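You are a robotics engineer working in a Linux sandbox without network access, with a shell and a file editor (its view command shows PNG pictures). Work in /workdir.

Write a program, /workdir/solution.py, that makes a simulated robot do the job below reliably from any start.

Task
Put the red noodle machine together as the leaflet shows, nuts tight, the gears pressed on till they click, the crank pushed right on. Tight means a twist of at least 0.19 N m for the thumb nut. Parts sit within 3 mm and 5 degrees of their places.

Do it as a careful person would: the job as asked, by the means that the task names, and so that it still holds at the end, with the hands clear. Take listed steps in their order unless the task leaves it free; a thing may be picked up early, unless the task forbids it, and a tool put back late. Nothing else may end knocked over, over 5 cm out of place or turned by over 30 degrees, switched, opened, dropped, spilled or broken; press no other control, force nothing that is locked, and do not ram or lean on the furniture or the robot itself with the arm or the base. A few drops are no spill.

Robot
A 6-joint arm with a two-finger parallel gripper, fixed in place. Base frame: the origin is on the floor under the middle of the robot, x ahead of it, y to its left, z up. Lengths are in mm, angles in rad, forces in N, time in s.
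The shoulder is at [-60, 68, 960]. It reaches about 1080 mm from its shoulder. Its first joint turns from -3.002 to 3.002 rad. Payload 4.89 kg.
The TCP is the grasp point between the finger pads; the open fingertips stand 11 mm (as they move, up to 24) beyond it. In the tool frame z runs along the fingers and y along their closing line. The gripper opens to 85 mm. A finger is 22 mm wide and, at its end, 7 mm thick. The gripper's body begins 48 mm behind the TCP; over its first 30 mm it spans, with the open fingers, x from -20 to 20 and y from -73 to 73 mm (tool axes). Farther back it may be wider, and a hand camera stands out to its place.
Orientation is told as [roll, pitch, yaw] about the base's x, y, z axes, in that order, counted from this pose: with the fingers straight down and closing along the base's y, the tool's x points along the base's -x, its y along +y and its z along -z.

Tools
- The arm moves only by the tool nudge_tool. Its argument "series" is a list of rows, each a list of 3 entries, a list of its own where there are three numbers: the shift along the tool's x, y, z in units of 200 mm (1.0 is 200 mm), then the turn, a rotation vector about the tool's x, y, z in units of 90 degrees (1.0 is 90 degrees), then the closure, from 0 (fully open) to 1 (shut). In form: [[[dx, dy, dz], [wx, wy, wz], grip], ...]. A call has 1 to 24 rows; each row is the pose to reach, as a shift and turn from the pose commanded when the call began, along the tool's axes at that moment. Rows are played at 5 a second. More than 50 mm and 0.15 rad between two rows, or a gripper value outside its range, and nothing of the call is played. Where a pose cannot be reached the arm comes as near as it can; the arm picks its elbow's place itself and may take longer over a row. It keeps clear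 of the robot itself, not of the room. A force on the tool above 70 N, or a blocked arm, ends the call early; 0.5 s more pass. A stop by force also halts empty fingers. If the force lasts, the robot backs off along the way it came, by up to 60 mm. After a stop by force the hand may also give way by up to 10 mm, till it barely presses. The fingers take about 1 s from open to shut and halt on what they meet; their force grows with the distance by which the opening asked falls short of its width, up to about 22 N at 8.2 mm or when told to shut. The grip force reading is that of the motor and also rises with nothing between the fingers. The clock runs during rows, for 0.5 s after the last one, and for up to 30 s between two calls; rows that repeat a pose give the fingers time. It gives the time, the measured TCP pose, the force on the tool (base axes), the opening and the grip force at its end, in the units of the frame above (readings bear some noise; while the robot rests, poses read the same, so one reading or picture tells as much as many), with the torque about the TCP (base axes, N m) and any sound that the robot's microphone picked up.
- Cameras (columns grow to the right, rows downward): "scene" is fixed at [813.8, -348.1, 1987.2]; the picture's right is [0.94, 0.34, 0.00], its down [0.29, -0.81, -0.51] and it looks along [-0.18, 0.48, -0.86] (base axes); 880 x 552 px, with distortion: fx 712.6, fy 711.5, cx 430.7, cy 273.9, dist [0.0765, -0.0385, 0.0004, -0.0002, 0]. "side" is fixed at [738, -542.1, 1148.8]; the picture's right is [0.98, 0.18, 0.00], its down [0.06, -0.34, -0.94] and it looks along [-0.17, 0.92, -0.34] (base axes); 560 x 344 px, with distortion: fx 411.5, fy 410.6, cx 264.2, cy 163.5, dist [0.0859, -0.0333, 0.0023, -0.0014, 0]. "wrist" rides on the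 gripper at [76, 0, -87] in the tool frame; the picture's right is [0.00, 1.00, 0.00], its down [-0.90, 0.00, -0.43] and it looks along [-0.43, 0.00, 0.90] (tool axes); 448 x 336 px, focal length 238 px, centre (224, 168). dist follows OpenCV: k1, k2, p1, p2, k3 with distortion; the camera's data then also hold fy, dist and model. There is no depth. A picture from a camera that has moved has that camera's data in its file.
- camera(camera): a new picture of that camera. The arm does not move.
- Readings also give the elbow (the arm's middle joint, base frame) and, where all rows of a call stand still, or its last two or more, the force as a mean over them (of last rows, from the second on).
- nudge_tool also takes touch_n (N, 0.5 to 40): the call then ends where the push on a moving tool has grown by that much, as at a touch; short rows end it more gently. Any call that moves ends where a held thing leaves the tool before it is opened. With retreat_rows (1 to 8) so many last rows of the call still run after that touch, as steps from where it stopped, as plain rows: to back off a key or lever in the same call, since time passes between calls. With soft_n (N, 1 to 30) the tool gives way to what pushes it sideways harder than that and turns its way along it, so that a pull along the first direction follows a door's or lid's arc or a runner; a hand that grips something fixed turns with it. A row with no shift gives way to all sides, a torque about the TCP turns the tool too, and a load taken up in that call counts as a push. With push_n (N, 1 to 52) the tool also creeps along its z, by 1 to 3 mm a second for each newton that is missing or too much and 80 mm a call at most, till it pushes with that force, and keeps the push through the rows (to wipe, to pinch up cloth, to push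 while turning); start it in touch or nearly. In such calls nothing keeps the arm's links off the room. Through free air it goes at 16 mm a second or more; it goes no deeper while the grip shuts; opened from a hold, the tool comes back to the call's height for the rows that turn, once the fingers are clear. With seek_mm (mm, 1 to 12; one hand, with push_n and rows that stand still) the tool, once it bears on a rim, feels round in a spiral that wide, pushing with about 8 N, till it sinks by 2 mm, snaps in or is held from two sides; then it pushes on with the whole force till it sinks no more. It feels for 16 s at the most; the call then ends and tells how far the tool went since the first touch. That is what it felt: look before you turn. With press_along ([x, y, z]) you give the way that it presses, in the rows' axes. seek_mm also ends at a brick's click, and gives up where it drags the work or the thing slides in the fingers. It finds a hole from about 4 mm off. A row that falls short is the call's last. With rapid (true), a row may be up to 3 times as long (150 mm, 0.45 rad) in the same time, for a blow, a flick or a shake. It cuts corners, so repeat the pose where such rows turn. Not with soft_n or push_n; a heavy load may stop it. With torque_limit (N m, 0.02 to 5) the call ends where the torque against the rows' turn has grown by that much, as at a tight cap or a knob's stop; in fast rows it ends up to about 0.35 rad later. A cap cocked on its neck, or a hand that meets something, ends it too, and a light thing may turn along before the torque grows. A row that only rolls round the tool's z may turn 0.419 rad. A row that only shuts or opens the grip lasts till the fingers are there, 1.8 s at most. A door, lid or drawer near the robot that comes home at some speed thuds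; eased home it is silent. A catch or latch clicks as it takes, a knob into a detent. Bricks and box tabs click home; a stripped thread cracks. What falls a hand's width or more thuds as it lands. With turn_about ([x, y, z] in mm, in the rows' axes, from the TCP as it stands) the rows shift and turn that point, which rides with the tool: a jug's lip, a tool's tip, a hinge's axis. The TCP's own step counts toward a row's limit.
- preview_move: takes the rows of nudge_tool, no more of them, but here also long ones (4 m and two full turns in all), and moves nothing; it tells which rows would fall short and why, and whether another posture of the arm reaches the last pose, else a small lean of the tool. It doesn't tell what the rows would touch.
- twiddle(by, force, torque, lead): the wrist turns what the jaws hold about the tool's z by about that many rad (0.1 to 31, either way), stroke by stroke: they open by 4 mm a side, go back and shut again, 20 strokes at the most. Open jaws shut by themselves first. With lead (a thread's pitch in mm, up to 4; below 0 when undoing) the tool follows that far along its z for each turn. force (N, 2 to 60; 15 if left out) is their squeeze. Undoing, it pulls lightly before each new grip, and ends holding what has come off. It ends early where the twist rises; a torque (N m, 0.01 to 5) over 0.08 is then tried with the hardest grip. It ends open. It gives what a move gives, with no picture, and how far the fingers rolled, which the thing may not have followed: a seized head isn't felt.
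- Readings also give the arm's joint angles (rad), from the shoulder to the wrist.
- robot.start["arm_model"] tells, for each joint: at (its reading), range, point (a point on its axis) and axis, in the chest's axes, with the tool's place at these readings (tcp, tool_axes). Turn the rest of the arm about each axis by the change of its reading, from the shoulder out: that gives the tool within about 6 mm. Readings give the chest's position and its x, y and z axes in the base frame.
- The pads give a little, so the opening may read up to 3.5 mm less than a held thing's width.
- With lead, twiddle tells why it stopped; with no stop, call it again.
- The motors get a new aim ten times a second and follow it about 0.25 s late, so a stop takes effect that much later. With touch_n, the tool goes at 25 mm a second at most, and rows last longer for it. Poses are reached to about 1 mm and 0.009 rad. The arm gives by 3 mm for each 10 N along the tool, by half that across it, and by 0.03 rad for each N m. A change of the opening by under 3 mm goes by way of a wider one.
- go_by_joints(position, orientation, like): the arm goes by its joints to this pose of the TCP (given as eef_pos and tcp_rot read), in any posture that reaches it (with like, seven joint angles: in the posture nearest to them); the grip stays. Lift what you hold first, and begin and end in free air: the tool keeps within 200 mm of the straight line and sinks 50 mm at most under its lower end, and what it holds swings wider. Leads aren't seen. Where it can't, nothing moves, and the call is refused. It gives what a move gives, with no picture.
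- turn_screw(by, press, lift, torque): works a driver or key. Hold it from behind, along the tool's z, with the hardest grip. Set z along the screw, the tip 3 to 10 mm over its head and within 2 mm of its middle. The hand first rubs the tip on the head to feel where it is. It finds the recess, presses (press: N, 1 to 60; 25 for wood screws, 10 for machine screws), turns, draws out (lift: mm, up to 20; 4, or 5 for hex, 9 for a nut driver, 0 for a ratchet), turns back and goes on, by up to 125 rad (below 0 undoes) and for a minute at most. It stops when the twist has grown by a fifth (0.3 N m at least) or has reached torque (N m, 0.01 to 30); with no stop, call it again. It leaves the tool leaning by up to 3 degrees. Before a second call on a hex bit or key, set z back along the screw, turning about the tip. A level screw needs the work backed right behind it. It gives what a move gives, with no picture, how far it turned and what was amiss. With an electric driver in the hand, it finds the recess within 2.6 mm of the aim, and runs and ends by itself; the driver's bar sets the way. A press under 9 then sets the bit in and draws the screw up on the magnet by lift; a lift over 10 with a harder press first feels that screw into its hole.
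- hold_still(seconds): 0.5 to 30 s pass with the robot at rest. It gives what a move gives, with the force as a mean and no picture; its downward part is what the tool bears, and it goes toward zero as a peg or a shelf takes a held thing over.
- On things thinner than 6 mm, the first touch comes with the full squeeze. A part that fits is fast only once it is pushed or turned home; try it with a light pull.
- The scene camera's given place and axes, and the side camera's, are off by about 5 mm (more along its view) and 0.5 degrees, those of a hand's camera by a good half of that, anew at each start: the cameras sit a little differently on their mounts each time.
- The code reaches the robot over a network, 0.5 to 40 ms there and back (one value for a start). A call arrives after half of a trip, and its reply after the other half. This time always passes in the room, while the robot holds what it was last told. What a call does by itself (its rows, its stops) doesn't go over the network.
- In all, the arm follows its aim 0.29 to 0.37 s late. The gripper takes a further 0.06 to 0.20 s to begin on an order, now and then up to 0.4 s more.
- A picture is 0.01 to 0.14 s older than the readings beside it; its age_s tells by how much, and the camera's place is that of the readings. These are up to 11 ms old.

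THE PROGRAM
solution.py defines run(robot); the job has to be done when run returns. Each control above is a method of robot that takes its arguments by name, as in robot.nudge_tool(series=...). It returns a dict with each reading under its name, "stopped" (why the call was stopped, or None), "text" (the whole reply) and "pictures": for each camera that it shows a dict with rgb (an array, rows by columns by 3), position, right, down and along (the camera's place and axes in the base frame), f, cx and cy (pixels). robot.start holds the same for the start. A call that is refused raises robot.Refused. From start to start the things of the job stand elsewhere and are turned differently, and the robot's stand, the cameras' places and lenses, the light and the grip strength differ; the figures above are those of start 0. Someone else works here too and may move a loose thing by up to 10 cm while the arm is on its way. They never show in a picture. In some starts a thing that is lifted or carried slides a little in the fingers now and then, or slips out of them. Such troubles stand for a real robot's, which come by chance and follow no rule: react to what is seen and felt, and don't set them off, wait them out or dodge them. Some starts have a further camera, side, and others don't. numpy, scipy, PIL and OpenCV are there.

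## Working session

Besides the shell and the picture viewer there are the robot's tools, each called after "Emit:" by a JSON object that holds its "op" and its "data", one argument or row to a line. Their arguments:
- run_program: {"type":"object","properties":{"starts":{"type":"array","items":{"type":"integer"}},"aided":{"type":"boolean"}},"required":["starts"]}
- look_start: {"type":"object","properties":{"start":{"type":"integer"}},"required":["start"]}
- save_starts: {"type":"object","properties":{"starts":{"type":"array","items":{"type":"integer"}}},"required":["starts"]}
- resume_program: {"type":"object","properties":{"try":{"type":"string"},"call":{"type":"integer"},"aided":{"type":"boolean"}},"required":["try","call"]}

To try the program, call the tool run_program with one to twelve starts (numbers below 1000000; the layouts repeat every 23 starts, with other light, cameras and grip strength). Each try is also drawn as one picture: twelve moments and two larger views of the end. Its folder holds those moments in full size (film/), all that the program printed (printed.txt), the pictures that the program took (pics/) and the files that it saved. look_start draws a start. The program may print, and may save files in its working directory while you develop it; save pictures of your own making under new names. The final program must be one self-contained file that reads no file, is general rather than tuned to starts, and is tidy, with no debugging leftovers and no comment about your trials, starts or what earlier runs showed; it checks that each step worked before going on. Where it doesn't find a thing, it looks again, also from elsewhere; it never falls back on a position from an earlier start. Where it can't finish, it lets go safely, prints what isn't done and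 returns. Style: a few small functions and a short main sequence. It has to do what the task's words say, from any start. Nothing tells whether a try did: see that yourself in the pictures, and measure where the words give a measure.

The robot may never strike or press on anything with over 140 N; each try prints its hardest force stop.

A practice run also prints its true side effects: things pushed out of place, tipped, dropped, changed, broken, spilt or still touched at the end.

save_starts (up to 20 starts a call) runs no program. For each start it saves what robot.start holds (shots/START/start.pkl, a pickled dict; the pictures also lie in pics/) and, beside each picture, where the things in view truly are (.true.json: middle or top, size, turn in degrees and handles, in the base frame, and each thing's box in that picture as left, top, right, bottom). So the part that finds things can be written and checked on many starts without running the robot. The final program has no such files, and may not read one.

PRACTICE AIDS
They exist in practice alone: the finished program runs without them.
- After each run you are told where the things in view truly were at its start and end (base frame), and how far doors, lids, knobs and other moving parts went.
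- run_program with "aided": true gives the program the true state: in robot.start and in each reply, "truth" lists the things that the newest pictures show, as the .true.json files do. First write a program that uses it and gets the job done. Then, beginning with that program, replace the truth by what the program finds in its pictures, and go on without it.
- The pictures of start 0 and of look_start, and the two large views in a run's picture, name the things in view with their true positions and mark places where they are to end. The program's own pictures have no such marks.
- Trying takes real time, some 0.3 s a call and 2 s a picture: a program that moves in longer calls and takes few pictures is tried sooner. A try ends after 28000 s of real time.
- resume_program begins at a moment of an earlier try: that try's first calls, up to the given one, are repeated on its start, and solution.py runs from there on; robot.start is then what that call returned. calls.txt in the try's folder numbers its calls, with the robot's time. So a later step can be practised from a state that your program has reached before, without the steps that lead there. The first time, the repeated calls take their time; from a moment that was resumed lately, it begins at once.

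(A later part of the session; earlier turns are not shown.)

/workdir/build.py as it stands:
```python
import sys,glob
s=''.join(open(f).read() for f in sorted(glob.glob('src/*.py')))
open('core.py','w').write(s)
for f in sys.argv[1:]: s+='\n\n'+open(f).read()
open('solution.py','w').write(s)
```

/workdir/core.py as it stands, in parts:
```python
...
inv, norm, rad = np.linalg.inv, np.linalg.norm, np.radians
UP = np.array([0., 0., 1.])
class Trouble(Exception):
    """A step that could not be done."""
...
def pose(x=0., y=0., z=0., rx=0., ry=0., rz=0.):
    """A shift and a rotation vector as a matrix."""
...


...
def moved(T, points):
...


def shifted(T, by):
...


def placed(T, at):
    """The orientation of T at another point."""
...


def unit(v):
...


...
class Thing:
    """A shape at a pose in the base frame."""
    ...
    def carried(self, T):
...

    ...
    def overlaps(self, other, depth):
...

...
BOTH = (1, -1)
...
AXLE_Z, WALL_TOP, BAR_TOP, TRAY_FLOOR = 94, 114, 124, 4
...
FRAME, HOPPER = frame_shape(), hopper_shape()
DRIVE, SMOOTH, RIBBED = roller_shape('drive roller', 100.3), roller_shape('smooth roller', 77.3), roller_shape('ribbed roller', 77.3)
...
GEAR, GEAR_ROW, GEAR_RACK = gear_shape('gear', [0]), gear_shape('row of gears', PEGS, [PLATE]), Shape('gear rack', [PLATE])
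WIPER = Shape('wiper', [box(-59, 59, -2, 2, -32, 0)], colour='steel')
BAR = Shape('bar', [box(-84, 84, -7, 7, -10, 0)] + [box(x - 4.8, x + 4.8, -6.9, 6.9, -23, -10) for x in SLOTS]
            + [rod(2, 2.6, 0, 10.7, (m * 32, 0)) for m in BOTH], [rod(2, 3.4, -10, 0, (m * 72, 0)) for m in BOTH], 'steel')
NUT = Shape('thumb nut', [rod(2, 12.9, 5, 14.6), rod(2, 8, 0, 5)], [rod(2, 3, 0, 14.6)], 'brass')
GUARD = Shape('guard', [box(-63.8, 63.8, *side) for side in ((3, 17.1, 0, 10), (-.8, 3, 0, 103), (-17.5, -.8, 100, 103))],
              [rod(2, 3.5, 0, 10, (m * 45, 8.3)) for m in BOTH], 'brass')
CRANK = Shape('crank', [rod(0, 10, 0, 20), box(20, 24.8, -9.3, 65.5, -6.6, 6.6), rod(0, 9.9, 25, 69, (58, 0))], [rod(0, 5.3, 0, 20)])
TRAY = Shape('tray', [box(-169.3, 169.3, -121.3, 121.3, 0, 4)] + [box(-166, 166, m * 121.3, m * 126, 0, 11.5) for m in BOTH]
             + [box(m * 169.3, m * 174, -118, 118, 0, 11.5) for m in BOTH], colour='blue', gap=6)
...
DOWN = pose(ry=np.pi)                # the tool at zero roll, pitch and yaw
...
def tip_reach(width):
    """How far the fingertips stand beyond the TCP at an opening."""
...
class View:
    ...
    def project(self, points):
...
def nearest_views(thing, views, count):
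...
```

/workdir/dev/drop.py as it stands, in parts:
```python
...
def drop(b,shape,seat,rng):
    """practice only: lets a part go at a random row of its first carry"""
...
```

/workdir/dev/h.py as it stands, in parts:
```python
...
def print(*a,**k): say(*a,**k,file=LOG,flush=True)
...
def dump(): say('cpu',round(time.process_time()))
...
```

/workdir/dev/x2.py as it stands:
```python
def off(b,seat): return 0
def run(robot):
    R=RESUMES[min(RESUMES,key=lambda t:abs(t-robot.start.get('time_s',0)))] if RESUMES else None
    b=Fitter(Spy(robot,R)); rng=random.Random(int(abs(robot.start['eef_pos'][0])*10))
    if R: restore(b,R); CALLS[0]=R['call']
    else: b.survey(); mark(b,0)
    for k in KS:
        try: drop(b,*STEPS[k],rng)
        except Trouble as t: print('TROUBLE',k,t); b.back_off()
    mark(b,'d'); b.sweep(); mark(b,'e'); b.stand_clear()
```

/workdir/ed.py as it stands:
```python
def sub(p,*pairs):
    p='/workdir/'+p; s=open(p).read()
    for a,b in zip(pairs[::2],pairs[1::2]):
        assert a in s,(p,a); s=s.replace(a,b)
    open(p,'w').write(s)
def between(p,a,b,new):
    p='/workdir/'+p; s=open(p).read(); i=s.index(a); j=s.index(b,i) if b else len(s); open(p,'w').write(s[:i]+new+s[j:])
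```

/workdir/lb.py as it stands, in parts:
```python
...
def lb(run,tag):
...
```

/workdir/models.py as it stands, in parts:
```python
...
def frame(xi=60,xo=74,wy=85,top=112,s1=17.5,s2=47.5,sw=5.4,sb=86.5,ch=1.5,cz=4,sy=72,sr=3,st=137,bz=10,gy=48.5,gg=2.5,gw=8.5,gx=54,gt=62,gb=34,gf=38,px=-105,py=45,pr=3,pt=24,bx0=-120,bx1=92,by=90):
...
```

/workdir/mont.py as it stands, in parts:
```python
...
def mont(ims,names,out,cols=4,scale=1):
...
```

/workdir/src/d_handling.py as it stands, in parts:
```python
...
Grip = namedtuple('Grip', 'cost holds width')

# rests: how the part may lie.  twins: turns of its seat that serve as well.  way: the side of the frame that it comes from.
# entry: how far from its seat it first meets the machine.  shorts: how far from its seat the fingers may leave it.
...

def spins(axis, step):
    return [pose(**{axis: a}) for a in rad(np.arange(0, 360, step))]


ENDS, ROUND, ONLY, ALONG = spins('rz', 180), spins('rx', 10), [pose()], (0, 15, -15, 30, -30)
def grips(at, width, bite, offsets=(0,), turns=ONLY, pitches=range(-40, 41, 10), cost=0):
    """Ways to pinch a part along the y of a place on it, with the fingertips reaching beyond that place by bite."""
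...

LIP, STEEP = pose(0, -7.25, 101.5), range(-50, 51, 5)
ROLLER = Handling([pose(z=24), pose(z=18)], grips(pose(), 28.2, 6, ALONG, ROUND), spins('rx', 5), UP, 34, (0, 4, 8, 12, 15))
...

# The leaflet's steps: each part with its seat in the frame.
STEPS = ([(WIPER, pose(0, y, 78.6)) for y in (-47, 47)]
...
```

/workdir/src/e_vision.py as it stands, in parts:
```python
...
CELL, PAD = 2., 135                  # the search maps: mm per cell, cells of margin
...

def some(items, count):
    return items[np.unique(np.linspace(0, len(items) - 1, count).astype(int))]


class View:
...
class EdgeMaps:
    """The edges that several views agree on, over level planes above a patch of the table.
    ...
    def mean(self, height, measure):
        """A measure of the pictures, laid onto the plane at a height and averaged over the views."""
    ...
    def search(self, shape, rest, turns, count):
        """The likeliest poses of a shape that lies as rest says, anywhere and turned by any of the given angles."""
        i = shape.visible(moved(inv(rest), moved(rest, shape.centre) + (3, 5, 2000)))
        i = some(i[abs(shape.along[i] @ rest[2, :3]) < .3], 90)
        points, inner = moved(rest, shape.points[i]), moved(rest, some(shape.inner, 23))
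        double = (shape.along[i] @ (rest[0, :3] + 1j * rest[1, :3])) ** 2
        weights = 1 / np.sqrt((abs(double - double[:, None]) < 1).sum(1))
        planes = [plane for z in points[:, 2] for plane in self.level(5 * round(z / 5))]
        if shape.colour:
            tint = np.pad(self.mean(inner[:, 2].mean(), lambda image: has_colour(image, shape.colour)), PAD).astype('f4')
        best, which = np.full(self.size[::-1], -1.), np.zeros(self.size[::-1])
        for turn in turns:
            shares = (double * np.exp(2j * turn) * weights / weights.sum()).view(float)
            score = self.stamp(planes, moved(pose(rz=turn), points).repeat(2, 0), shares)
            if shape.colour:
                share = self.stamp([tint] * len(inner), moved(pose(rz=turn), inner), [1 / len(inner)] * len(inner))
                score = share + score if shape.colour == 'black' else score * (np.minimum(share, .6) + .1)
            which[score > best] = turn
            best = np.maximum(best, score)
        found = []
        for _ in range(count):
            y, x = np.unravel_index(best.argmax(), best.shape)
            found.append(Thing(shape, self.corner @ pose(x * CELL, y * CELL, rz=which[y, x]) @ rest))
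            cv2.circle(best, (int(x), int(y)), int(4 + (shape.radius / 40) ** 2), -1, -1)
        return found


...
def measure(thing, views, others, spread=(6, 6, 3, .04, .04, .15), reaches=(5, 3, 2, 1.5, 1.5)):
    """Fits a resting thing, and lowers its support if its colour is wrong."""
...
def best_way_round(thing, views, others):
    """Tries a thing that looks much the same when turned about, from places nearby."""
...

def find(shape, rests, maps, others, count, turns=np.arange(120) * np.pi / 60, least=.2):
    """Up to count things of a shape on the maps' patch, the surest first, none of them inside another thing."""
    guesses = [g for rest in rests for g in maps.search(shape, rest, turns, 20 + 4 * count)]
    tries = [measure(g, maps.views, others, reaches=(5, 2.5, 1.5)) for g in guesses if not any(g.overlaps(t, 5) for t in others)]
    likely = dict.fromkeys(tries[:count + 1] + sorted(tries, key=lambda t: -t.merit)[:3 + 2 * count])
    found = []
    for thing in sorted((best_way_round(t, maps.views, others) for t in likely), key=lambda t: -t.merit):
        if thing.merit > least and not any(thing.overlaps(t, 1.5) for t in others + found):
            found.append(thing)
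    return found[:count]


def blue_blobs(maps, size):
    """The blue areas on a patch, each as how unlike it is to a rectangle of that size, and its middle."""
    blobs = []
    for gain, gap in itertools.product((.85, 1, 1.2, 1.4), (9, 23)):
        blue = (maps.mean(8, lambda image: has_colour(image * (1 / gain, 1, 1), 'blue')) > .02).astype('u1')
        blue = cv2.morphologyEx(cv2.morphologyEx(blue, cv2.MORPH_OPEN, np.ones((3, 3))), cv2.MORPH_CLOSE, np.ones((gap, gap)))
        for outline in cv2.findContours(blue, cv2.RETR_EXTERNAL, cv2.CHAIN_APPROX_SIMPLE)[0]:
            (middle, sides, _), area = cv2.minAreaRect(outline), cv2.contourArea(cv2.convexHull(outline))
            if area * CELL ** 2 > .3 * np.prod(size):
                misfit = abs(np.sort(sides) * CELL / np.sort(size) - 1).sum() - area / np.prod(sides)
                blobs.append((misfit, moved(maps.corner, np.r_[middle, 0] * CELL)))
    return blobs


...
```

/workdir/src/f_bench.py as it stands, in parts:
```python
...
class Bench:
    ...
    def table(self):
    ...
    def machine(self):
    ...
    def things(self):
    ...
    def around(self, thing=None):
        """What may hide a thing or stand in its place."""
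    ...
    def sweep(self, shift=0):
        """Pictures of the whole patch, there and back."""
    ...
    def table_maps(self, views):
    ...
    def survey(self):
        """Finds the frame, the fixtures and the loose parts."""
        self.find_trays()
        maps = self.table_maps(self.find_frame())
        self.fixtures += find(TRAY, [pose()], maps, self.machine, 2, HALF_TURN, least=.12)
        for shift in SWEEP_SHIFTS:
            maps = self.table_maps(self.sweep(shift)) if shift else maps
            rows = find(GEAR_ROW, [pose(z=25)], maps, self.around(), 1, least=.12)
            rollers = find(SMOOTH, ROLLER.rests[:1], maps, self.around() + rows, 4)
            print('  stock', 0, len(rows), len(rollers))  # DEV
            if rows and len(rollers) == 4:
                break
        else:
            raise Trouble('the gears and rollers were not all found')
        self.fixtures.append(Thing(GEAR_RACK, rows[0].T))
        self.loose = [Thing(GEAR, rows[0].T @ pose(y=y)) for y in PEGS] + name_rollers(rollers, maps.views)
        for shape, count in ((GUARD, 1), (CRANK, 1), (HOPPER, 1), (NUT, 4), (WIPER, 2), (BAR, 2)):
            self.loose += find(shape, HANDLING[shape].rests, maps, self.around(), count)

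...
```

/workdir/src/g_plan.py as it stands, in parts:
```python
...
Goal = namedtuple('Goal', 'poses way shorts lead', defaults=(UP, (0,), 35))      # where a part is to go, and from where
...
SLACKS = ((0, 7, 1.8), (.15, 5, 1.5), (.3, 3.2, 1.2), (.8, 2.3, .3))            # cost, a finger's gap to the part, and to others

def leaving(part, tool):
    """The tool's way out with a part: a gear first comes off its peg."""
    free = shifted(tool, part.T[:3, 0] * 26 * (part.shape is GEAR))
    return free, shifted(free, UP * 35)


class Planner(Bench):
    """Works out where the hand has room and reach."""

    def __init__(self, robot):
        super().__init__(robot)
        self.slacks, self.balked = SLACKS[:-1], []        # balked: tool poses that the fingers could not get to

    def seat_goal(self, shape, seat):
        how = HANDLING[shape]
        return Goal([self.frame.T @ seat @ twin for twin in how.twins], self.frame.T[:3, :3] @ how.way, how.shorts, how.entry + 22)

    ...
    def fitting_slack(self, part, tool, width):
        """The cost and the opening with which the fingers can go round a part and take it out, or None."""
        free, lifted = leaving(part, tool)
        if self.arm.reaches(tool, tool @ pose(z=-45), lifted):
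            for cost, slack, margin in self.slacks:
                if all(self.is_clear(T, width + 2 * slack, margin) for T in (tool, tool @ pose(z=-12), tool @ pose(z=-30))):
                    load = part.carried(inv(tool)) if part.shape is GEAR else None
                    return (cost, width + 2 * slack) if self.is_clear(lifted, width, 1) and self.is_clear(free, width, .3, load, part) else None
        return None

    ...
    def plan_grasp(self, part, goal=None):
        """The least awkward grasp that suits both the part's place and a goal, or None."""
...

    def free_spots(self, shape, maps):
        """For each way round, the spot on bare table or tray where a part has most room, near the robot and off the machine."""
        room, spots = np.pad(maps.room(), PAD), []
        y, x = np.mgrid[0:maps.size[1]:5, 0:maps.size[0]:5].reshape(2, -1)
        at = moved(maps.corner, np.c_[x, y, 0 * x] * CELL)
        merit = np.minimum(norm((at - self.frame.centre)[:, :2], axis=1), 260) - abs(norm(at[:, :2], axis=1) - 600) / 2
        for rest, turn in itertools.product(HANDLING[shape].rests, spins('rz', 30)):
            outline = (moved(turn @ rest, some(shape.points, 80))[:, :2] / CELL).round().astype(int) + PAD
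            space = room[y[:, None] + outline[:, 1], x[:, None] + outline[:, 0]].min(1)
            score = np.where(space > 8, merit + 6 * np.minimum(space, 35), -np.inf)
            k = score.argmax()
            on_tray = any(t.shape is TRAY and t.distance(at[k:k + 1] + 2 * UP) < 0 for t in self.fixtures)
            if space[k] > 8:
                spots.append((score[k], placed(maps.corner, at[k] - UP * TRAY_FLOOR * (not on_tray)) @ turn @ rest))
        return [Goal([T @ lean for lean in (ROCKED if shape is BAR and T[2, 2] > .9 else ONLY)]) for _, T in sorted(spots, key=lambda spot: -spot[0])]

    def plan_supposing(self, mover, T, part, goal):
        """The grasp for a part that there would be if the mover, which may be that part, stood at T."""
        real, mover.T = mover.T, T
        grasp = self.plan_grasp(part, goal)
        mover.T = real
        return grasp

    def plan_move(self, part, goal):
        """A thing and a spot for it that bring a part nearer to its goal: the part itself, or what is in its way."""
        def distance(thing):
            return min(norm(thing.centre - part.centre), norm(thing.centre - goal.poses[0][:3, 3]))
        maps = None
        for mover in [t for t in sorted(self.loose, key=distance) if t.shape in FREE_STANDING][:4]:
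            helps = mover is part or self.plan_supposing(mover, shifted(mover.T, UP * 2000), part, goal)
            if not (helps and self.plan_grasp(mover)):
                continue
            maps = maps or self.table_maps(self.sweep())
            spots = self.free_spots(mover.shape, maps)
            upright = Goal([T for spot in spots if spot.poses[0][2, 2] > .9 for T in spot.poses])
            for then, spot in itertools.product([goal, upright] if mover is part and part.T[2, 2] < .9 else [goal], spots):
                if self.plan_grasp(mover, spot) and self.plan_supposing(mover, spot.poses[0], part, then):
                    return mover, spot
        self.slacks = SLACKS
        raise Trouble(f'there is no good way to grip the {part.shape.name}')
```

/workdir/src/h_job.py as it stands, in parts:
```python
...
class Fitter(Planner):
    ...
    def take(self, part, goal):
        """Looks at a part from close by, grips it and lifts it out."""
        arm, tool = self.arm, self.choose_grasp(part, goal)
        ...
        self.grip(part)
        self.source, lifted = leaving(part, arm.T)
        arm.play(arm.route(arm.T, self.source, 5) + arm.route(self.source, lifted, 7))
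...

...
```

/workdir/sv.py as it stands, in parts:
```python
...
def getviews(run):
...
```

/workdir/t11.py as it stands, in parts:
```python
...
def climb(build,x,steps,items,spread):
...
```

View /workdir/v/b.png

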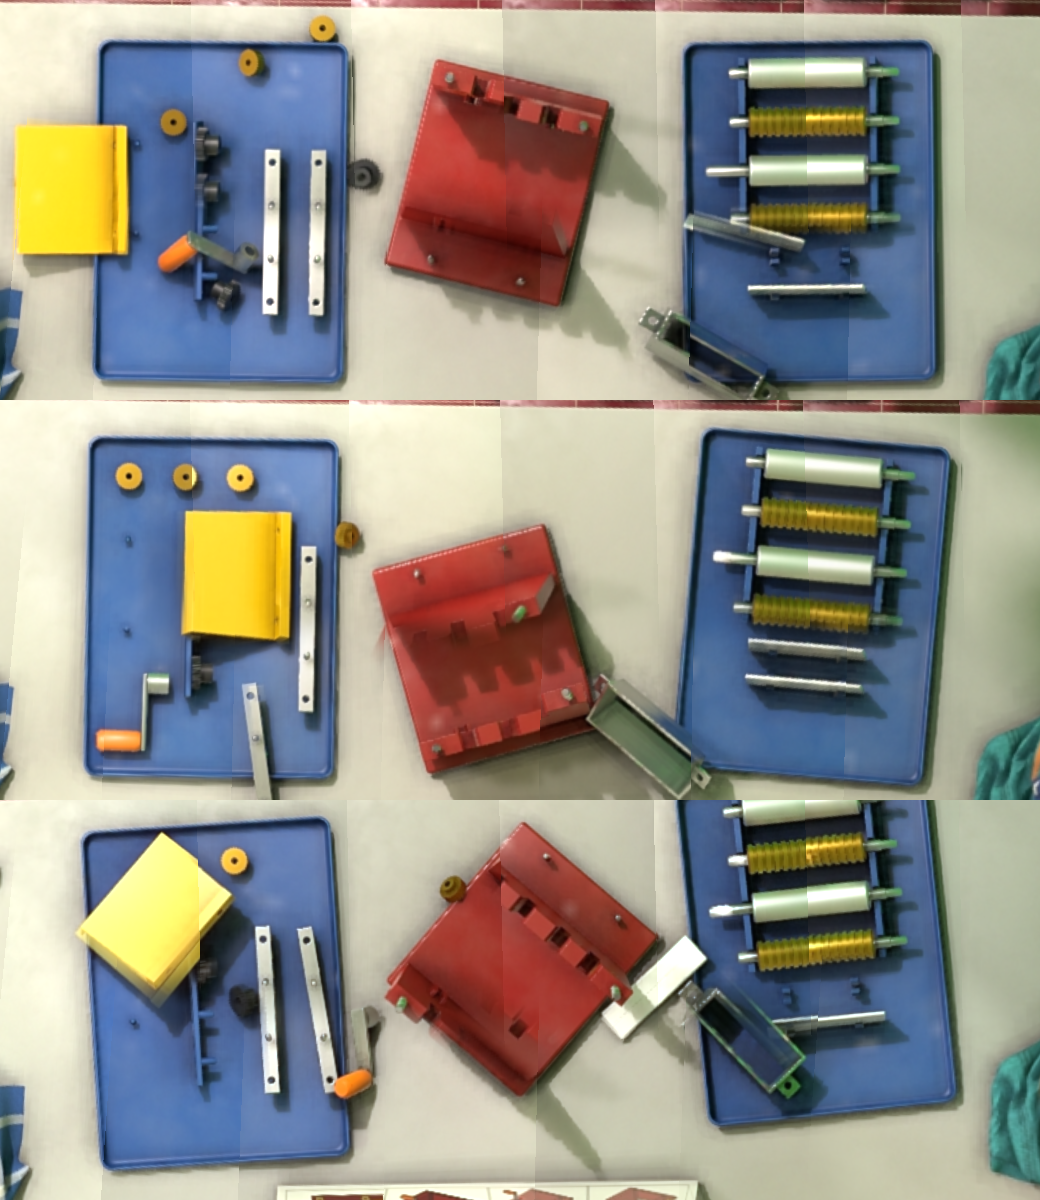

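View /workdir/v/a.png

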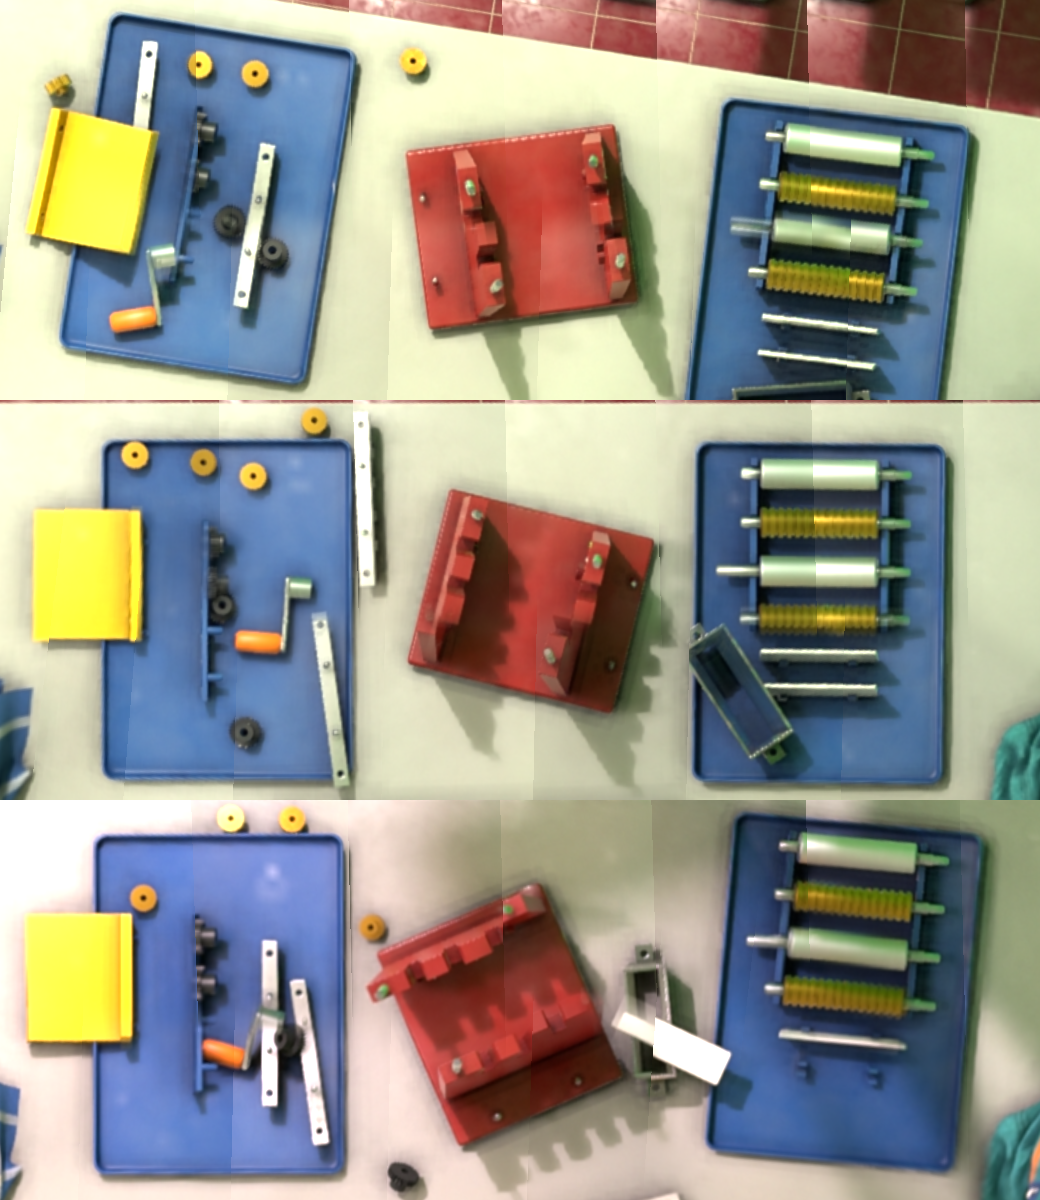

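```bash
cd /workdir && cp -r src src_old3
python3 - <<'E'
from ed import *
p='src/d_handling.py'
between(p,"# rests: how the part may lie.","def spins","""# rests: how the part may lie, best first.  usual: how many of these it is laid out in; it only falls into the others.
# twins: turns of its seat that serve as well.  way: the side of the frame that it comes from.
# entry: how far from its seat it first meets the machine.  shorts: how far from its seat the fingers may leave it.
Handling = namedtuple('Handling', 'rests usual grips twins way entry shorts')


""")
s=open(p).read(); i=s.index("LIP, STEEP"); j=s.index("# The leaflet's steps")
s=s[:i]+'''def corner_grips(at, width, depth, offsets=(0,), turns=ONLY, cost=1):
    """Slanting pinches, with a corner of the fingertips reaching below a place on the part by depth."""
    tool = DOWN @ pose(z=-tip_reach(width))
    return [Grip(cost + abs(pitch - rad(45)) + abs(offset) / 100,
                 [at @ side @ turn @ pose(offset, 0, -depth, ry=pitch) @ pose(-11) @ end @ tool for turn in turns], width)
            for offset, side, pitch, end in itertools.product(offsets, ENDS, rad(range(30, 61, 5)), ENDS)]


def lying(shape, *ups):
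    """The poses of a shape on a tray's floor, each with one of these directions of its own pointing up."""
    turns = [pose(0, 0, 0, *unit(np.cross(up, UP) + (1e-6, 0, 0)) * np.arccos(up[2] / norm(up))) for up in ups]
    return [shifted(T, UP * (TRAY_FLOOR - Thing(shape, T).bottom)) for T in turns]


STEEP, HALF_ROUND = range(-50, 51, 5), spins('rz', 15)[:12]
LIP, LIP_EDGE, FOOT_EDGE = pose(0, -7.25, 101.5), pose(0, -17.5, 101.5, rx=np.pi / 2), pose(0, 17.1, 5, rx=-np.pi / 2)
ROLLER = Handling([pose(z=24), pose(z=18)], 1, grips(pose(), 28.2, 6, ALONG, ROUND), spins('rx', 5), UP, 34, (0, 4, 8, 12, 15))
HANDLING = {
    WIPER: Handling([pose(z=38)], 1, grips(pose(z=-7), 4, 7, ALONG), ENDS, UP, 23, (0,)),
    DRIVE: ROLLER, SMOOTH: ROLLER, RIBBED: ROLLER,
    BAR: Handling(lying(BAR, UP, (0, 1, 0)), 2,
                  grips(pose(z=-4), 14, 4, (0, 14, -14, 52, -52)) + grips(pose(z=-11.5, rx=-np.pi / 2), 23, 1.5, (15, -15, 50, -50))
                  + grips(pose(z=-5, rx=-np.pi / 2), 10, 1.5, (67, -67))
                  + grips(pose(z=13.5, rz=np.pi / 2), 69.2, 3.5, pitches=(82, -82)), ENDS, UP, 24, (0,)),
    NUT: Handling(lying(NUT, UP, (1, 0, 0), -UP, (1, 0, 1)), 1,
                  [g for bite in (5, 3, 1) for g in grips(pose(z=11), 25.8, bite, turns=HALF_ROUND, cost=(5 - bite) / 16)]
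                  + grips(pose(z=9.8), 25.8, 4, turns=HALF_ROUND, pitches=[m * a for m in BOTH for a in range(50, 131, 10)], cost=.3)
                  + corner_grips(pose(z=5, rx=np.pi), 25.8, 7.5, (1.5, 3), HALF_ROUND), spins('rz', 15), UP, 14, (5.5,)),
    GEAR: Handling([pose(z=25)] + lying(GEAR, (1, 0, 0), (-.56, 0, 1), (-1, 0, 0)), 1,
                   grips(pose(18.5), 18, 6, turns=ROUND) + corner_grips(pose(16.1, ry=np.pi / 2), 18, 10, turns=HALF_ROUND)
                   + grips(pose(), 31, 4, turns=ROUND, pitches=range(-90, 91, 10), cost=1), ROUND, (-1, 0, 0), 16, (4, 6.5)),
    GUARD: Handling(lying(GUARD, UP, (1, 0, 0), (-1, 0, 0), (0, 1, .167), (0, -1, -.15)), 1,
                    grips(LIP, 20.5, 8, ALONG + (48, -48), pitches=STEEP) + grips(LIP, 20.5, 3, ALONG, cost=.05)
                    + [g for at, width in ((FOOT_EDGE, 10), (LIP_EDGE, 3))
                       for g in grips(at, width, 10, ALONG, pitches=(0,), cost=1) + corner_grips(at, width, 12, ALONG)], ONLY, UP, 17, (6.5, 8)),
    HOPPER: Handling(lying(HOPPER, UP), 1,
                     grips(pose(z=38), 47.6, 10, ALONG) + grips(pose(z=40), 46.2, 12, turns=[pose(rx=.243), pose(rx=-.243)], cost=.2),
                     ENDS, UP, 12, (0,)),
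    CRANK: Handling(lying(CRANK, UP, -UP, (1, -.36, 0), (-1, .77, 0)), 2,
                    grips(pose(7.5), 20, 5, (-2.5, -4, -5), ROUND, range(-40, 41, 5))
                    + grips(pose(22.4, 32.5, rz=np.pi / 2), 4.8, 0, turns=spins('rx', 180), pitches=STEEP, cost=.3),
                    ROUND, (1, 0, 0), 22, (2, 4, 5)),
}
FREE_STANDING = (BAR, NUT, GUARD, HOPPER, CRANK)

# Leans, about an edge, from which a part tips into its best rest on the table.
ROCKED = {BAR: [pose(0, m * 7, -23, rx=-m * .21) @ pose(0, -m * 7, 23) for m in BOTH],
          GEAR: [pose(-4.1, 0, -15.7, ry=a) @ pose(4.1, 0, 15.7) for a in (.3, .6)]}

'''+s[j:]
open(p,'w').write(s)

p='src/g_plan.py'
between(p,"def leaving(part, tool):","class Planner","""def ways_down(shape, T, best):
    \"\"\"The poses in which a part may be let go so as to come to rest at T.\"\"\"
    leans, twins = ONLY + ROCKED.get(shape, []) * best, HANDLING[shape].twins if shape in (NUT, GEAR) else ONLY
    return Goal([T @ lean @ twin for lean in leans for twin in twins])


""")
sub(p,"    def seat_goal(self, shape, seat):",'''    def hangs(self, part):
        return part.shape is GEAR and any(t.shape is GEAR_RACK and t.distance(moved(part.T, [(-7, 0, 0)])) < 1.5 for t in self.fixtures)

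    def leaving(self, part, tool):
        """The tool's way out with a part: a gear first comes off its peg."""
        free = shifted(tool, part.T[:3, 0] * 26 * self.hangs(part))
        return free, shifted(free, UP * 35)

    def seat_goal(self, shape, seat):''',
"free, lifted = leaving(part, tool)","free, lifted = self.leaving(part, tool)",
"if part.shape is GEAR else None","if self.hangs(part) else None")
between(p,"    def free_spots","    def plan_supposing",'''    def free_spots(self, shape, maps):
        """For each rest and way round, the spot on bare table or tray where a part has most room, near the robot and off the machine."""
        room, spots = np.pad(maps.room(), PAD), []
        y, x = np.mgrid[0:maps.size[1]:5, 0:maps.size[0]:5].reshape(2, -1)
        at = moved(maps.corner, np.c_[x, y, 0 * x] * CELL)
        merit = np.minimum(norm((at - self.frame.centre)[:, :2], axis=1), 260) - abs(norm(at[:, :2], axis=1) - 600) / 2
        rests = [rest for rest in HANDLING[shape].rests if Thing(shape, rest).bottom < TRAY_FLOOR + 1]
        for (rank, rest), turn in itertools.product(enumerate(rests), spins('rz', 30)):
            outline = (moved(turn @ rest, some(shape.points, 80))[:, :2] / CELL).round().astype(int) + PAD
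            space = room[y[:, None] + outline[:, 1], x[:, None] + outline[:, 0]].min(1)
            score = np.where(space > 8, merit + 6 * np.minimum(space, 35), -np.inf)
            k = score.argmax()
            on_tray = any(t.shape is TRAY and t.distance(at[k:k + 1] + 2 * UP) < 0 for t in self.fixtures)
            if space[k] > 8:
                spots.append((rank, -score[k], placed(maps.corner, at[k] - UP * TRAY_FLOOR * (not on_tray)) @ turn @ rest))
        return [ways_down(shape, T, rank == 0) for rank, _, T in sorted(spots, key=lambda spot: spot[:2])]

''')
s=open(p).read(); i=s.index("    def plan_move")
s=s[:i]+'''    def choose_spot(self, mover, spots, part, goal):
        """A spot for the mover after which the part can go to its goal, or else can go to such a spot; or None."""
        good = []
        for spot in spots:
            if self.plan_supposing(mover, spot.poses[0], part, goal):
                if self.plan_grasp(mover, spot):
                    return spot
                good += spot.poses
        if good and mover is part:
            return next((spot for spot in spots if self.plan_grasp(part, spot) and self.plan_supposing(part, spot.poses[0], part, Goal(good))), None)
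        return None

    def plan_move(self, part, goal):
        """A thing and a spot for it that bring a part nearer to its goal: the part itself, or what is in its way."""
        def distance(thing):
            return min(norm(thing.centre - part.centre), norm(thing.centre - goal.poses[0][:3, 3]))
        maps = None
        for mover in [t for t in sorted(self.loose, key=distance) if t.shape in FREE_STANDING or t is part and t.shape is GEAR][:4]:
            helps = mover is part or self.plan_supposing(mover, shifted(mover.T, UP * 2000), part, goal)
            if helps and self.plan_grasp(mover):
                maps = maps or self.table_maps(self.sweep())
                spot = self.choose_spot(mover, self.free_spots(mover.shape, maps), part, goal)
                if spot:
                    return mover, spot
        self.slacks = SLACKS
        raise Trouble(f'there is no good way to grip the {part.shape.name}')


'''
open(p,'w').write(s)
sub('src/h_job.py',"lifted = leaving(part","lifted = self.leaving(part")
sub('src/f_bench.py',"find(shape, HANDLING[shape].rests, maps, self.around(), count)","find(shape, HANDLING[shape].rests[:HANDLING[shape].usual], maps, self.around(), count)")

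p='src/e_vision.py'
sub(p,"def blue_blobs",'''def climb(thing, views, others):
    """Shifts and leans a thing every way for as long as it then fits better."""
    while True:
        pivot = pose(*thing.centre)
        tries = [measure(thing.carried(pivot @ pose(*by) @ inv(pivot)), views, others, (4, 4, 4, .1, .1, .1), (5, 2.5, 1.5)) for by in NUDGES]
        best = max(tries, key=lambda t: t.evidence)
        if best.evidence < thing.evidence + 3:
            return thing
        thing = best


def find_fallen(shape, maps, others):
    """The likeliest places of a part that may lie any way, also aslant on other things."""
    tries = []
    for rest in HANDLING[shape].rests:
        guesses = [[guess.carried(pose(z=lift)) for lift in (0, 8, 16)] for guess in maps.search(shape, rest, FULL_TURN, 12)]
        clear = [next((g for g in lifted if not any(g.overlaps(t, 4) for t in others)), None) for lifted in guesses]
        fits = [measure(g, maps.views, others, (6, 6, 6, .1, .1, .15), (7, 4, 2.5, 1.5)) for g in clear if g]
        tries += dict.fromkeys(fits[:1] + sorted(fits, key=lambda t: -t.merit)[:2])
    return surest([climb(best_way_round(t, maps.views, others), maps.views, others) for t in tries], others, .25, 3)


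def blue_blobs''',
"turns=np.arange(120) * np.pi / 60","turns=FULL_TURN",
"""    found = []
    for thing in sorted((best_way_round(t, maps.views, others) for t in likely), key=lambda t: -t.merit):
        if thing.merit > least and not any(thing.overlaps(t, 1.5) for t in others + found):
            found.append(thing)
    return found[:count]
""","""    return surest([best_way_round(t, maps.views, others) for t in likely], others, least, 1.5)[:count]
""",
"def find(shape, rests",'''def surest(tries, others, least, depth):
    """The tries of some merit, the surest first, that are not inside another thing by more than depth."""
    found = []
    for thing in sorted(tries, key=lambda t: -t.merit):
        if thing.merit > least and not any(thing.overlaps(t, depth) for t in others + found):
            found.append(thing)
    return found


def find(shape, rests''',
"\n\n\ndef some(","\nNUDGES = [m * row for row in np.diag([5, 5, 6, .2, .2, .2]) for m in BOTH]\nFULL_TURN = np.arange(120) * np.pi / 60\n\n\ndef some(")
E
python3 build.py; export OMP_NUM_THREADS=1 OPENBLAS_NUM_THREADS=1; cat > t47.py <<'E'
"""find_fallen on the last sweep of the drop runs"""
from lb import *
import glob,time,re
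TR={37:dict(hopper=[(821,192,764)],guard=[(712,-536,762)],crank=[(813,-470,768)],gear=[(730,-394,754),(754,-346,754)]),
44:dict(hopper=[(770,-329,760)],guard=[(336,-702,755)],crank=[(489,-626,766)],gear=[(531,-603,771),(706,-617,752)]),
36:dict(hopper=[(839,102,769)],guard=[(680,-471,775)],crank=[(830,-285,765)],gear=[(769,-390,756)]),
39:dict(hopper=[(606,522,769)],guard=[(978,-24,755)],crank=[(876,135,754)],gear=[(906,93,754),(978,199,754)]),
34:dict(hopper=[(531,-572,774)],guard=[(129,-759,765)],crank=[(154,-928,754)],gear=[]),
28:dict(hopper=[(798,-32,774)],guard=[(640,-668,761)],crank=[(709,-532,760)],gear=[(622,-378,750),(742,-516,756)])}
def up(t): return (t.T[2,:3]*10).round().astype(int).tolist()
if __name__=='__main__':
  for n in eval(sys.argv[1]):
    r=f'023_start{n}'; V=getviews(r)[-14:]; b=lb(r,'e'); maps=b.table_maps(V); out=[]
    for sh in eval(sys.argv[2]):
        t0=time.time(); F=find_fallen(sh,maps,b.around())[:3]; tr=TR[n].get(sh.name)
        print(n,sh.name,'%ds'%(time.time()-t0),*['%d/%d up%s %s|'%(t.support*100,t.evidence,up(t),'d%d'%min(norm(t.centre-q) for q in tr) if tr else moved(inv(b.patch),t.centre).round().astype(int).tolist()) for t in F],flush=True); out+=F[:2 if sh in(NUT,GEAR) else 1]
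    pickle.dump([(t.shape.name,t.T) for t in out],open(f'F{n}.pkl','wb'))
E
(timeout 570 python3 t47.py "[28,34,36]" "[GUARD,HOPPER,CRANK,GEAR,NUT]" > o1.txt 2>&1 &  timeout 570 python3 t47.py "[37,39,44]" "[GUARD,HOPPER,CRANK,GEAR,NUT]" > o2.txt 2>&1; wait); cat o1.txt o2.txt
```

```text
28 guard 41s 72/762 up[0, 10, 2] d1| 25/60 up[10, 1, 0] d123|
28 hopper 11s 34/85 up[1, 0, 10] d754| 31/102 up[-1, 0, 10] d803| 24/32 up[2, 0, 10] d392|
28 crank 19s 38/44 up[-1, 3, -10] d920| 31/137 up[-1, 1, -10] d214| 30/130 up[-1, 0, -10] d125|
28 gear 21s 60/218 up[10, 0, 0] d0| 32/37 up[-4, 1, 9] d656|
28 thumb nut 12s 78/169 up[0, 1, 10] [-348, 88, 12]| 64/128 up[6, -1, 8] [-267, 147, 14]|
34 guard 70s 68/841 up[0, 9, 4] d1| 31/201 up[2, 9, 2] d548| 35/130 up[0, -10, 2] d19|
34 hopper 4s 36/127 up[0, 0, 10] d706| 25/118 up[-1, 0, 10] d385|
34 crank 19s 58/297 up[0, 0, 10] d1| 38/35 up[-1, -1, -10] d1019| 32/57 up[-1, -1, -10] d45|
34 gear 14s 26/24 up[-4, 0, 9] [457, 272, 18]|
34 thumb nut 18s 74/173 up[0, 0, 10] [-392, 133, 12]| 48/66 up[8, -1, 7] [-176, 75, 12]|
36 guard 34s 66/515 up[1, -10, 2] d3|
36 hopper 15s 66/919 up[1, 1, 10] d0|
36 crank 20s 32/84 up[-1, 0, -10] d562| 33/16 up[-1, -1, -10] d616| 27/62 up[-1, 1, -10] d253|
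36 gear 25s 50/107 up[-4, -2, 9] d1|
36 thumb nut 15s 45/42 up[10, 0, -1] [-540, 142, 14]|
37 guard 45s 77/1077 up[0, 9, 4] d0| 31/100 up[10, 1, 0] d999| 28/9 up[-10, 0, 1] d1063|
37 hopper 11s 59/776 up[0, 0, 10] d0|
37 crank 17s 59/308 up[0, -4, 9] d0| 35/132 up[0, 0, 10] d801| 36/33 up[-1, -1, -10] d999|
37 gear 19s 58/190 up[10, 0, 0] d0| 51/158 up[10, 0, 0] d0| 31/19 up[-4, 0, 9] d769|
37 thumb nut 24s 70/143 up[1, 0, 10] [-107, 148, 8]|
39 guard 34s 79/875 up[0, 10, 0] d1| 31/81 up[0, -1, 10] d51|
39 hopper 7s 53/613 up[1, 0, 10] d1| 40/85 up[1, -1, 10] d431|
39 crank 16s 54/252 up[0, 0, 10] d1| 31/161 up[3, 0, -10] d370| 31/74 up[3, 0, -10] d828|
39 gear 18s 59/205 up[10, 0, 0] d1| 56/145 up[10, 0, 0] d0| 28/24 up[-4, 0, 9] d839|
39 thumb nut 16s 76/162 up[0, -1, 10] [-318, 147, 12]| 70/159 up[1, 0, 10] [-267, 133, 11]| 28/28 up[10, 0, 0] [-387, 86, 18]|
44 guard 40s 74/898 up[0, 10, 0] d0| 33/106 up[0, 0, 10] d46|
44 hopper 7s 39/229 up[0, 0, 10] d1| 34/133 up[0, 1, 10] d752|
44 crank 16s 31/49 up[2, 0, 10] d207| 25/73 up[3, -1, -10] d559| 19/92 up[3, -3, 9] d246|
44 gear 29s 47/97 up[-4, -2, 9] d0|
44 thumb nut 17s 65/139 up[1, 0, 10] [-378, 111, 12]| 58/127 up[0, 0, -10] [-149, 82, 8]| 25/38 up[10, 0, 0] [-392, -22, 22]|
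```

```bash
cd /workdir && python3 - <<'E'
from ed import *
p='src/e_vision.py'
between(p,"def find_fallen","def blue_blobs",'''def find_fallen(shape, maps, others):
    """The likeliest places of a part that may lie any way, also aslant on other things."""
    tries = []
    for rest in HANDLING[shape].rests:
        fits = []
        for lie in [rest] + lying(shape, *(lean @ rest[:3, :3] for lean in LEANS if shape.radius > 30)):
            stacks = [[guess.carried(pose(z=lift)) for lift in (0, 8, 16)] for guess in maps.search(shape, lie, FULL_TURN, 10 if lie is rest else 3)]
            clear = [next((g for g in stack if not any(g.overlaps(t, 4) for t in others)), None) for stack in stacks]
            fits += [measure(g, maps.views, others, (6, 6, 6, .1, .1, .15), (7, 4, 2.5, 1.5)) for g in clear if g]
        tries += dict.fromkeys(fits[:1] + sorted(fits, key=lambda t: -t.merit)[:3])
    return surest([climb(best_way_round(t, maps.views, others), maps.views, others) for t in tries], others, .25, 3)


''')
sub(p,"FULL_TURN = np","LEANS = np.array([(.3 * np.cos(a), .3 * np.sin(a), 1) for a in np.arange(6) * np.pi / 3])\nFULL_TURN = np")
sub('t47.py',"t0=time.time(); F=find_fallen(sh,maps,b.around())[:3]; tr=TR[n].get(sh.name)","t0=time.time(); tr=TR[n].get(sh.name); m=EdgeMaps(V,placed(b.patch,np.r_[np.mean(tr,0)[:2]+30,b.table]),(170,170)) if tr else maps; F=find_fallen(sh,m,b.around())[:3]")
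E
python3 build.py; export OMP_NUM_THREADS=1 OPENBLAS_NUM_THREADS=1; cp F28.pkl G28.pkl; for n in 34 36 37 39 44; do cp F$n.pkl G$n.pkl; done
(timeout 570 python3 t47.py "[28,34,36]" "[HOPPER,CRANK,GEAR]" > o1.txt 2>&1 &  timeout 570 python3 t47.py "[37,39,44]" "[HOPPER,CRANK,GEAR]" > o2.txt 2>&1; wait); cat o1.txt o2.txt
```

```text
28 hopper 18s 57/101 up[0, -3, 10] d121| 34/113 up[0, -4, 9] d9|
28 crank 43s 33/131 up[-1, 0, -10] d142| 34/86 up[-1, 0, 10] d127|
28 gear 27s 60/219 up[10, 0, 0] d0|
34 hopper 11s 60/153 up[0, 4, 9] d123| 28/87 up[-2, -2, 10] d12|
34 crank 42s 58/297 up[0, 0, 10] d1| 30/57 up[-1, -1, -10] d44| 26/70 up[-1, 0, -10] d37|
34 gear 16s 24/20 up[-4, 0, 9] [453, 264, 20]|
36 hopper 22s 66/919 up[1, 1, 10] d0|
36 crank 45s 39/247 up[6, 0, 8] d154| 29/194 up[6, 0, 8] d148| 31/69 up[-1, 1, -10] d100|
36 gear 27s 50/107 up[-4, -2, 9] d1|
37 hopper 16s 59/779 up[0, 0, 10] d0|
37 crank 32s 59/308 up[0, -4, 9] d0| 34/122 up[-1, 0, -10] d144| 27/25 up[-1, 0, -10] d67|
37 gear 23s 58/193 up[10, 0, 0] d0| 51/162 up[10, 0, 0] d0|
39 hopper 12s 53/613 up[1, 0, 10] d1|
39 crank 34s 54/253 up[0, 0, 10] d1| 27/46 up[1, 0, -10] d174| 28/26 up[10, 1, 0] d86|
39 gear 21s 60/206 up[10, 0, 0] d1| 56/143 up[10, 0, 0] d0|
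44 hopper 15s 39/233 up[0, 0, 10] d0|
44 crank 43s 49/202 up[0, -4, 9] d1| 30/72 up[-1, 0, -10] d155|
44 gear 25s 47/97 up[-4, -2, 9] d0| 27/-9 up[-4, 0, 9] d4|
```

```bash
cd /workdir && export OMP_NUM_THREADS=1 OPENBLAS_NUM_THREADS=1; cat > t48.py <<'E'
from t47 import *
ims=[];N=[]
for n,name in eval(sys.argv[1]):
    V=getviews(f'023_start{n}')[-14:]; c=np.array(TR[n][name][0],float); t=Thing(NUT,pose(*c))
    for v in nearest_views(t,V,3):
        x,y=v.project(c).astype(int); im=np.pad(np.clip(v.image*1.3,0,255).astype('u1'),((80,80),(80,80),(0,0)))[y+20:y+140,x+20:x+140]
        ims.append(cv2.resize(im,None,fx=1.5,fy=1.5,interpolation=cv2.INTER_CUBIC)); N.append(n)
mont(ims,N,'v/a.png',6,1)
E
python3 t48.py "[(28,'hopper'),(34,'hopper'),(28,'crank'),(36,'crank')]"
```

```text
(no output)
```

View /workdir/v/a.png

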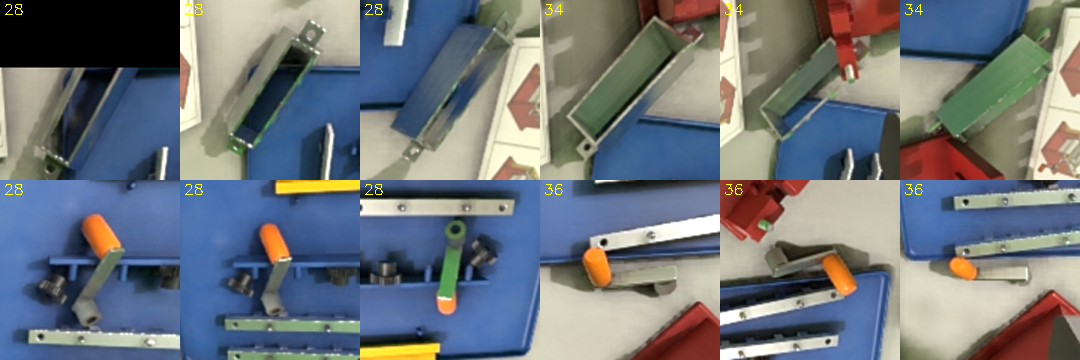

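```bash
cd /workdir && python3 - <<'E'
from ed import *
p='src/e_vision.py'
between(p,"def find_fallen","def blue_blobs",'''def find_fallen(shape, lies, maps, others):
    """The likeliest places of a part that lies in one of these ways, or nearly so, maybe on top of other things."""
    fits = []
    for lie in lies:
        stacks = [[guess.carried(pose(z=lift)) for lift in (0, 8, 16)] for guess in maps.search(shape, lie, FULL_TURN, 2 + 30 // len(lies))]
        clear = [next((g for g in stack if not any(g.overlaps(t, 4) for t in others)), None) for stack in stacks]
        fits += [measure(g, maps.views, others, (6, 6, 6, .1, .1, .15), (7, 4, 2.5, 1.5)) for g in clear if g]
    likely = dict.fromkeys(fits[:1] + sorted(fits, key=lambda t: -t.evidence)[:5] + sorted(fits, key=lambda t: -t.support)[:5])
    found = surest([climb(best_way_round(t, maps.views, others), maps.views, others) for t in likely], others, .25, 3)
    return sorted(found, key=lambda t: -t.evidence)


''')
sub(p,"LEANS = np.array([(.3 * np.cos(a), .3 * np.sin(a), 1) for a in np.arange(6) * np.pi / 3])",
"EVERY_WAY = [(np.cos(2.4 * k), np.sin(2.4 * k), z / np.sqrt(1 - z * z)) for k, z in enumerate(np.linspace(.99, -.99, 80))]",
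"rest[2, :3]) < .3], 90)","rest[2, :3]) < .7], 90)")
sub('t47.py',"find_fallen(sh,m,b.around())","find_fallen(sh,HANDLING[sh].rests+lying(sh,*EVERY_WAY)*int(sys.argv[3]),m,b.around())")
E
python3 build.py; export OMP_NUM_THREADS=1 OPENBLAS_NUM_THREADS=1
(timeout 570 python3 t47.py "[28,34,36]" "[HOPPER,CRANK,GEAR]" 1 > o1.txt 2>&1 &  timeout 570 python3 t47.py "[44,37]" "[HOPPER,CRANK,GEAR]" 1 > o2.txt 2>&1; wait); cat o1.txt o2.txt
```

```text
28 hopper 70s 53/583 up[0, 0, -10] d1| 21/221 up[10, 1, -1] d96|
28 crank 38s 51/258 up[-7, 5, -5] d1| 34/89 up[-1, 0, 10] d127|
28 gear 44s 60/221 up[10, 0, 0] d0|
34 hopper 41s 29/224 up[0, -10, -1] d169|
34 crank 19s 58/298 up[0, 0, 10] d1|
34 gear 83s
36 hopper 26s 66/921 up[1, 1, 10] d0|
36 crank 24s 27/121 up[3, 4, 8] d143| 30/57 up[-1, 0, -10] d100|
36 gear 19s 50/109 up[-4, 2, -9] d1|
44 hopper 65s 39/233 up[0, 0, 10] d0|
44 crank 44s 48/200 up[0, -4, 9] d1| 20/110 up[-1, -1, -10] d139| 39/99 up[0, -7, 7] d12|
44 gear 40s 47/97 up[-4, 2, -9] d0|
37 hopper 46s 59/779 up[0, 0, 10] d0|
37 crank 17s 59/308 up[0, -5, 9] d0|
37 gear 18s 58/192 up[10, 0, 0] d0|
```

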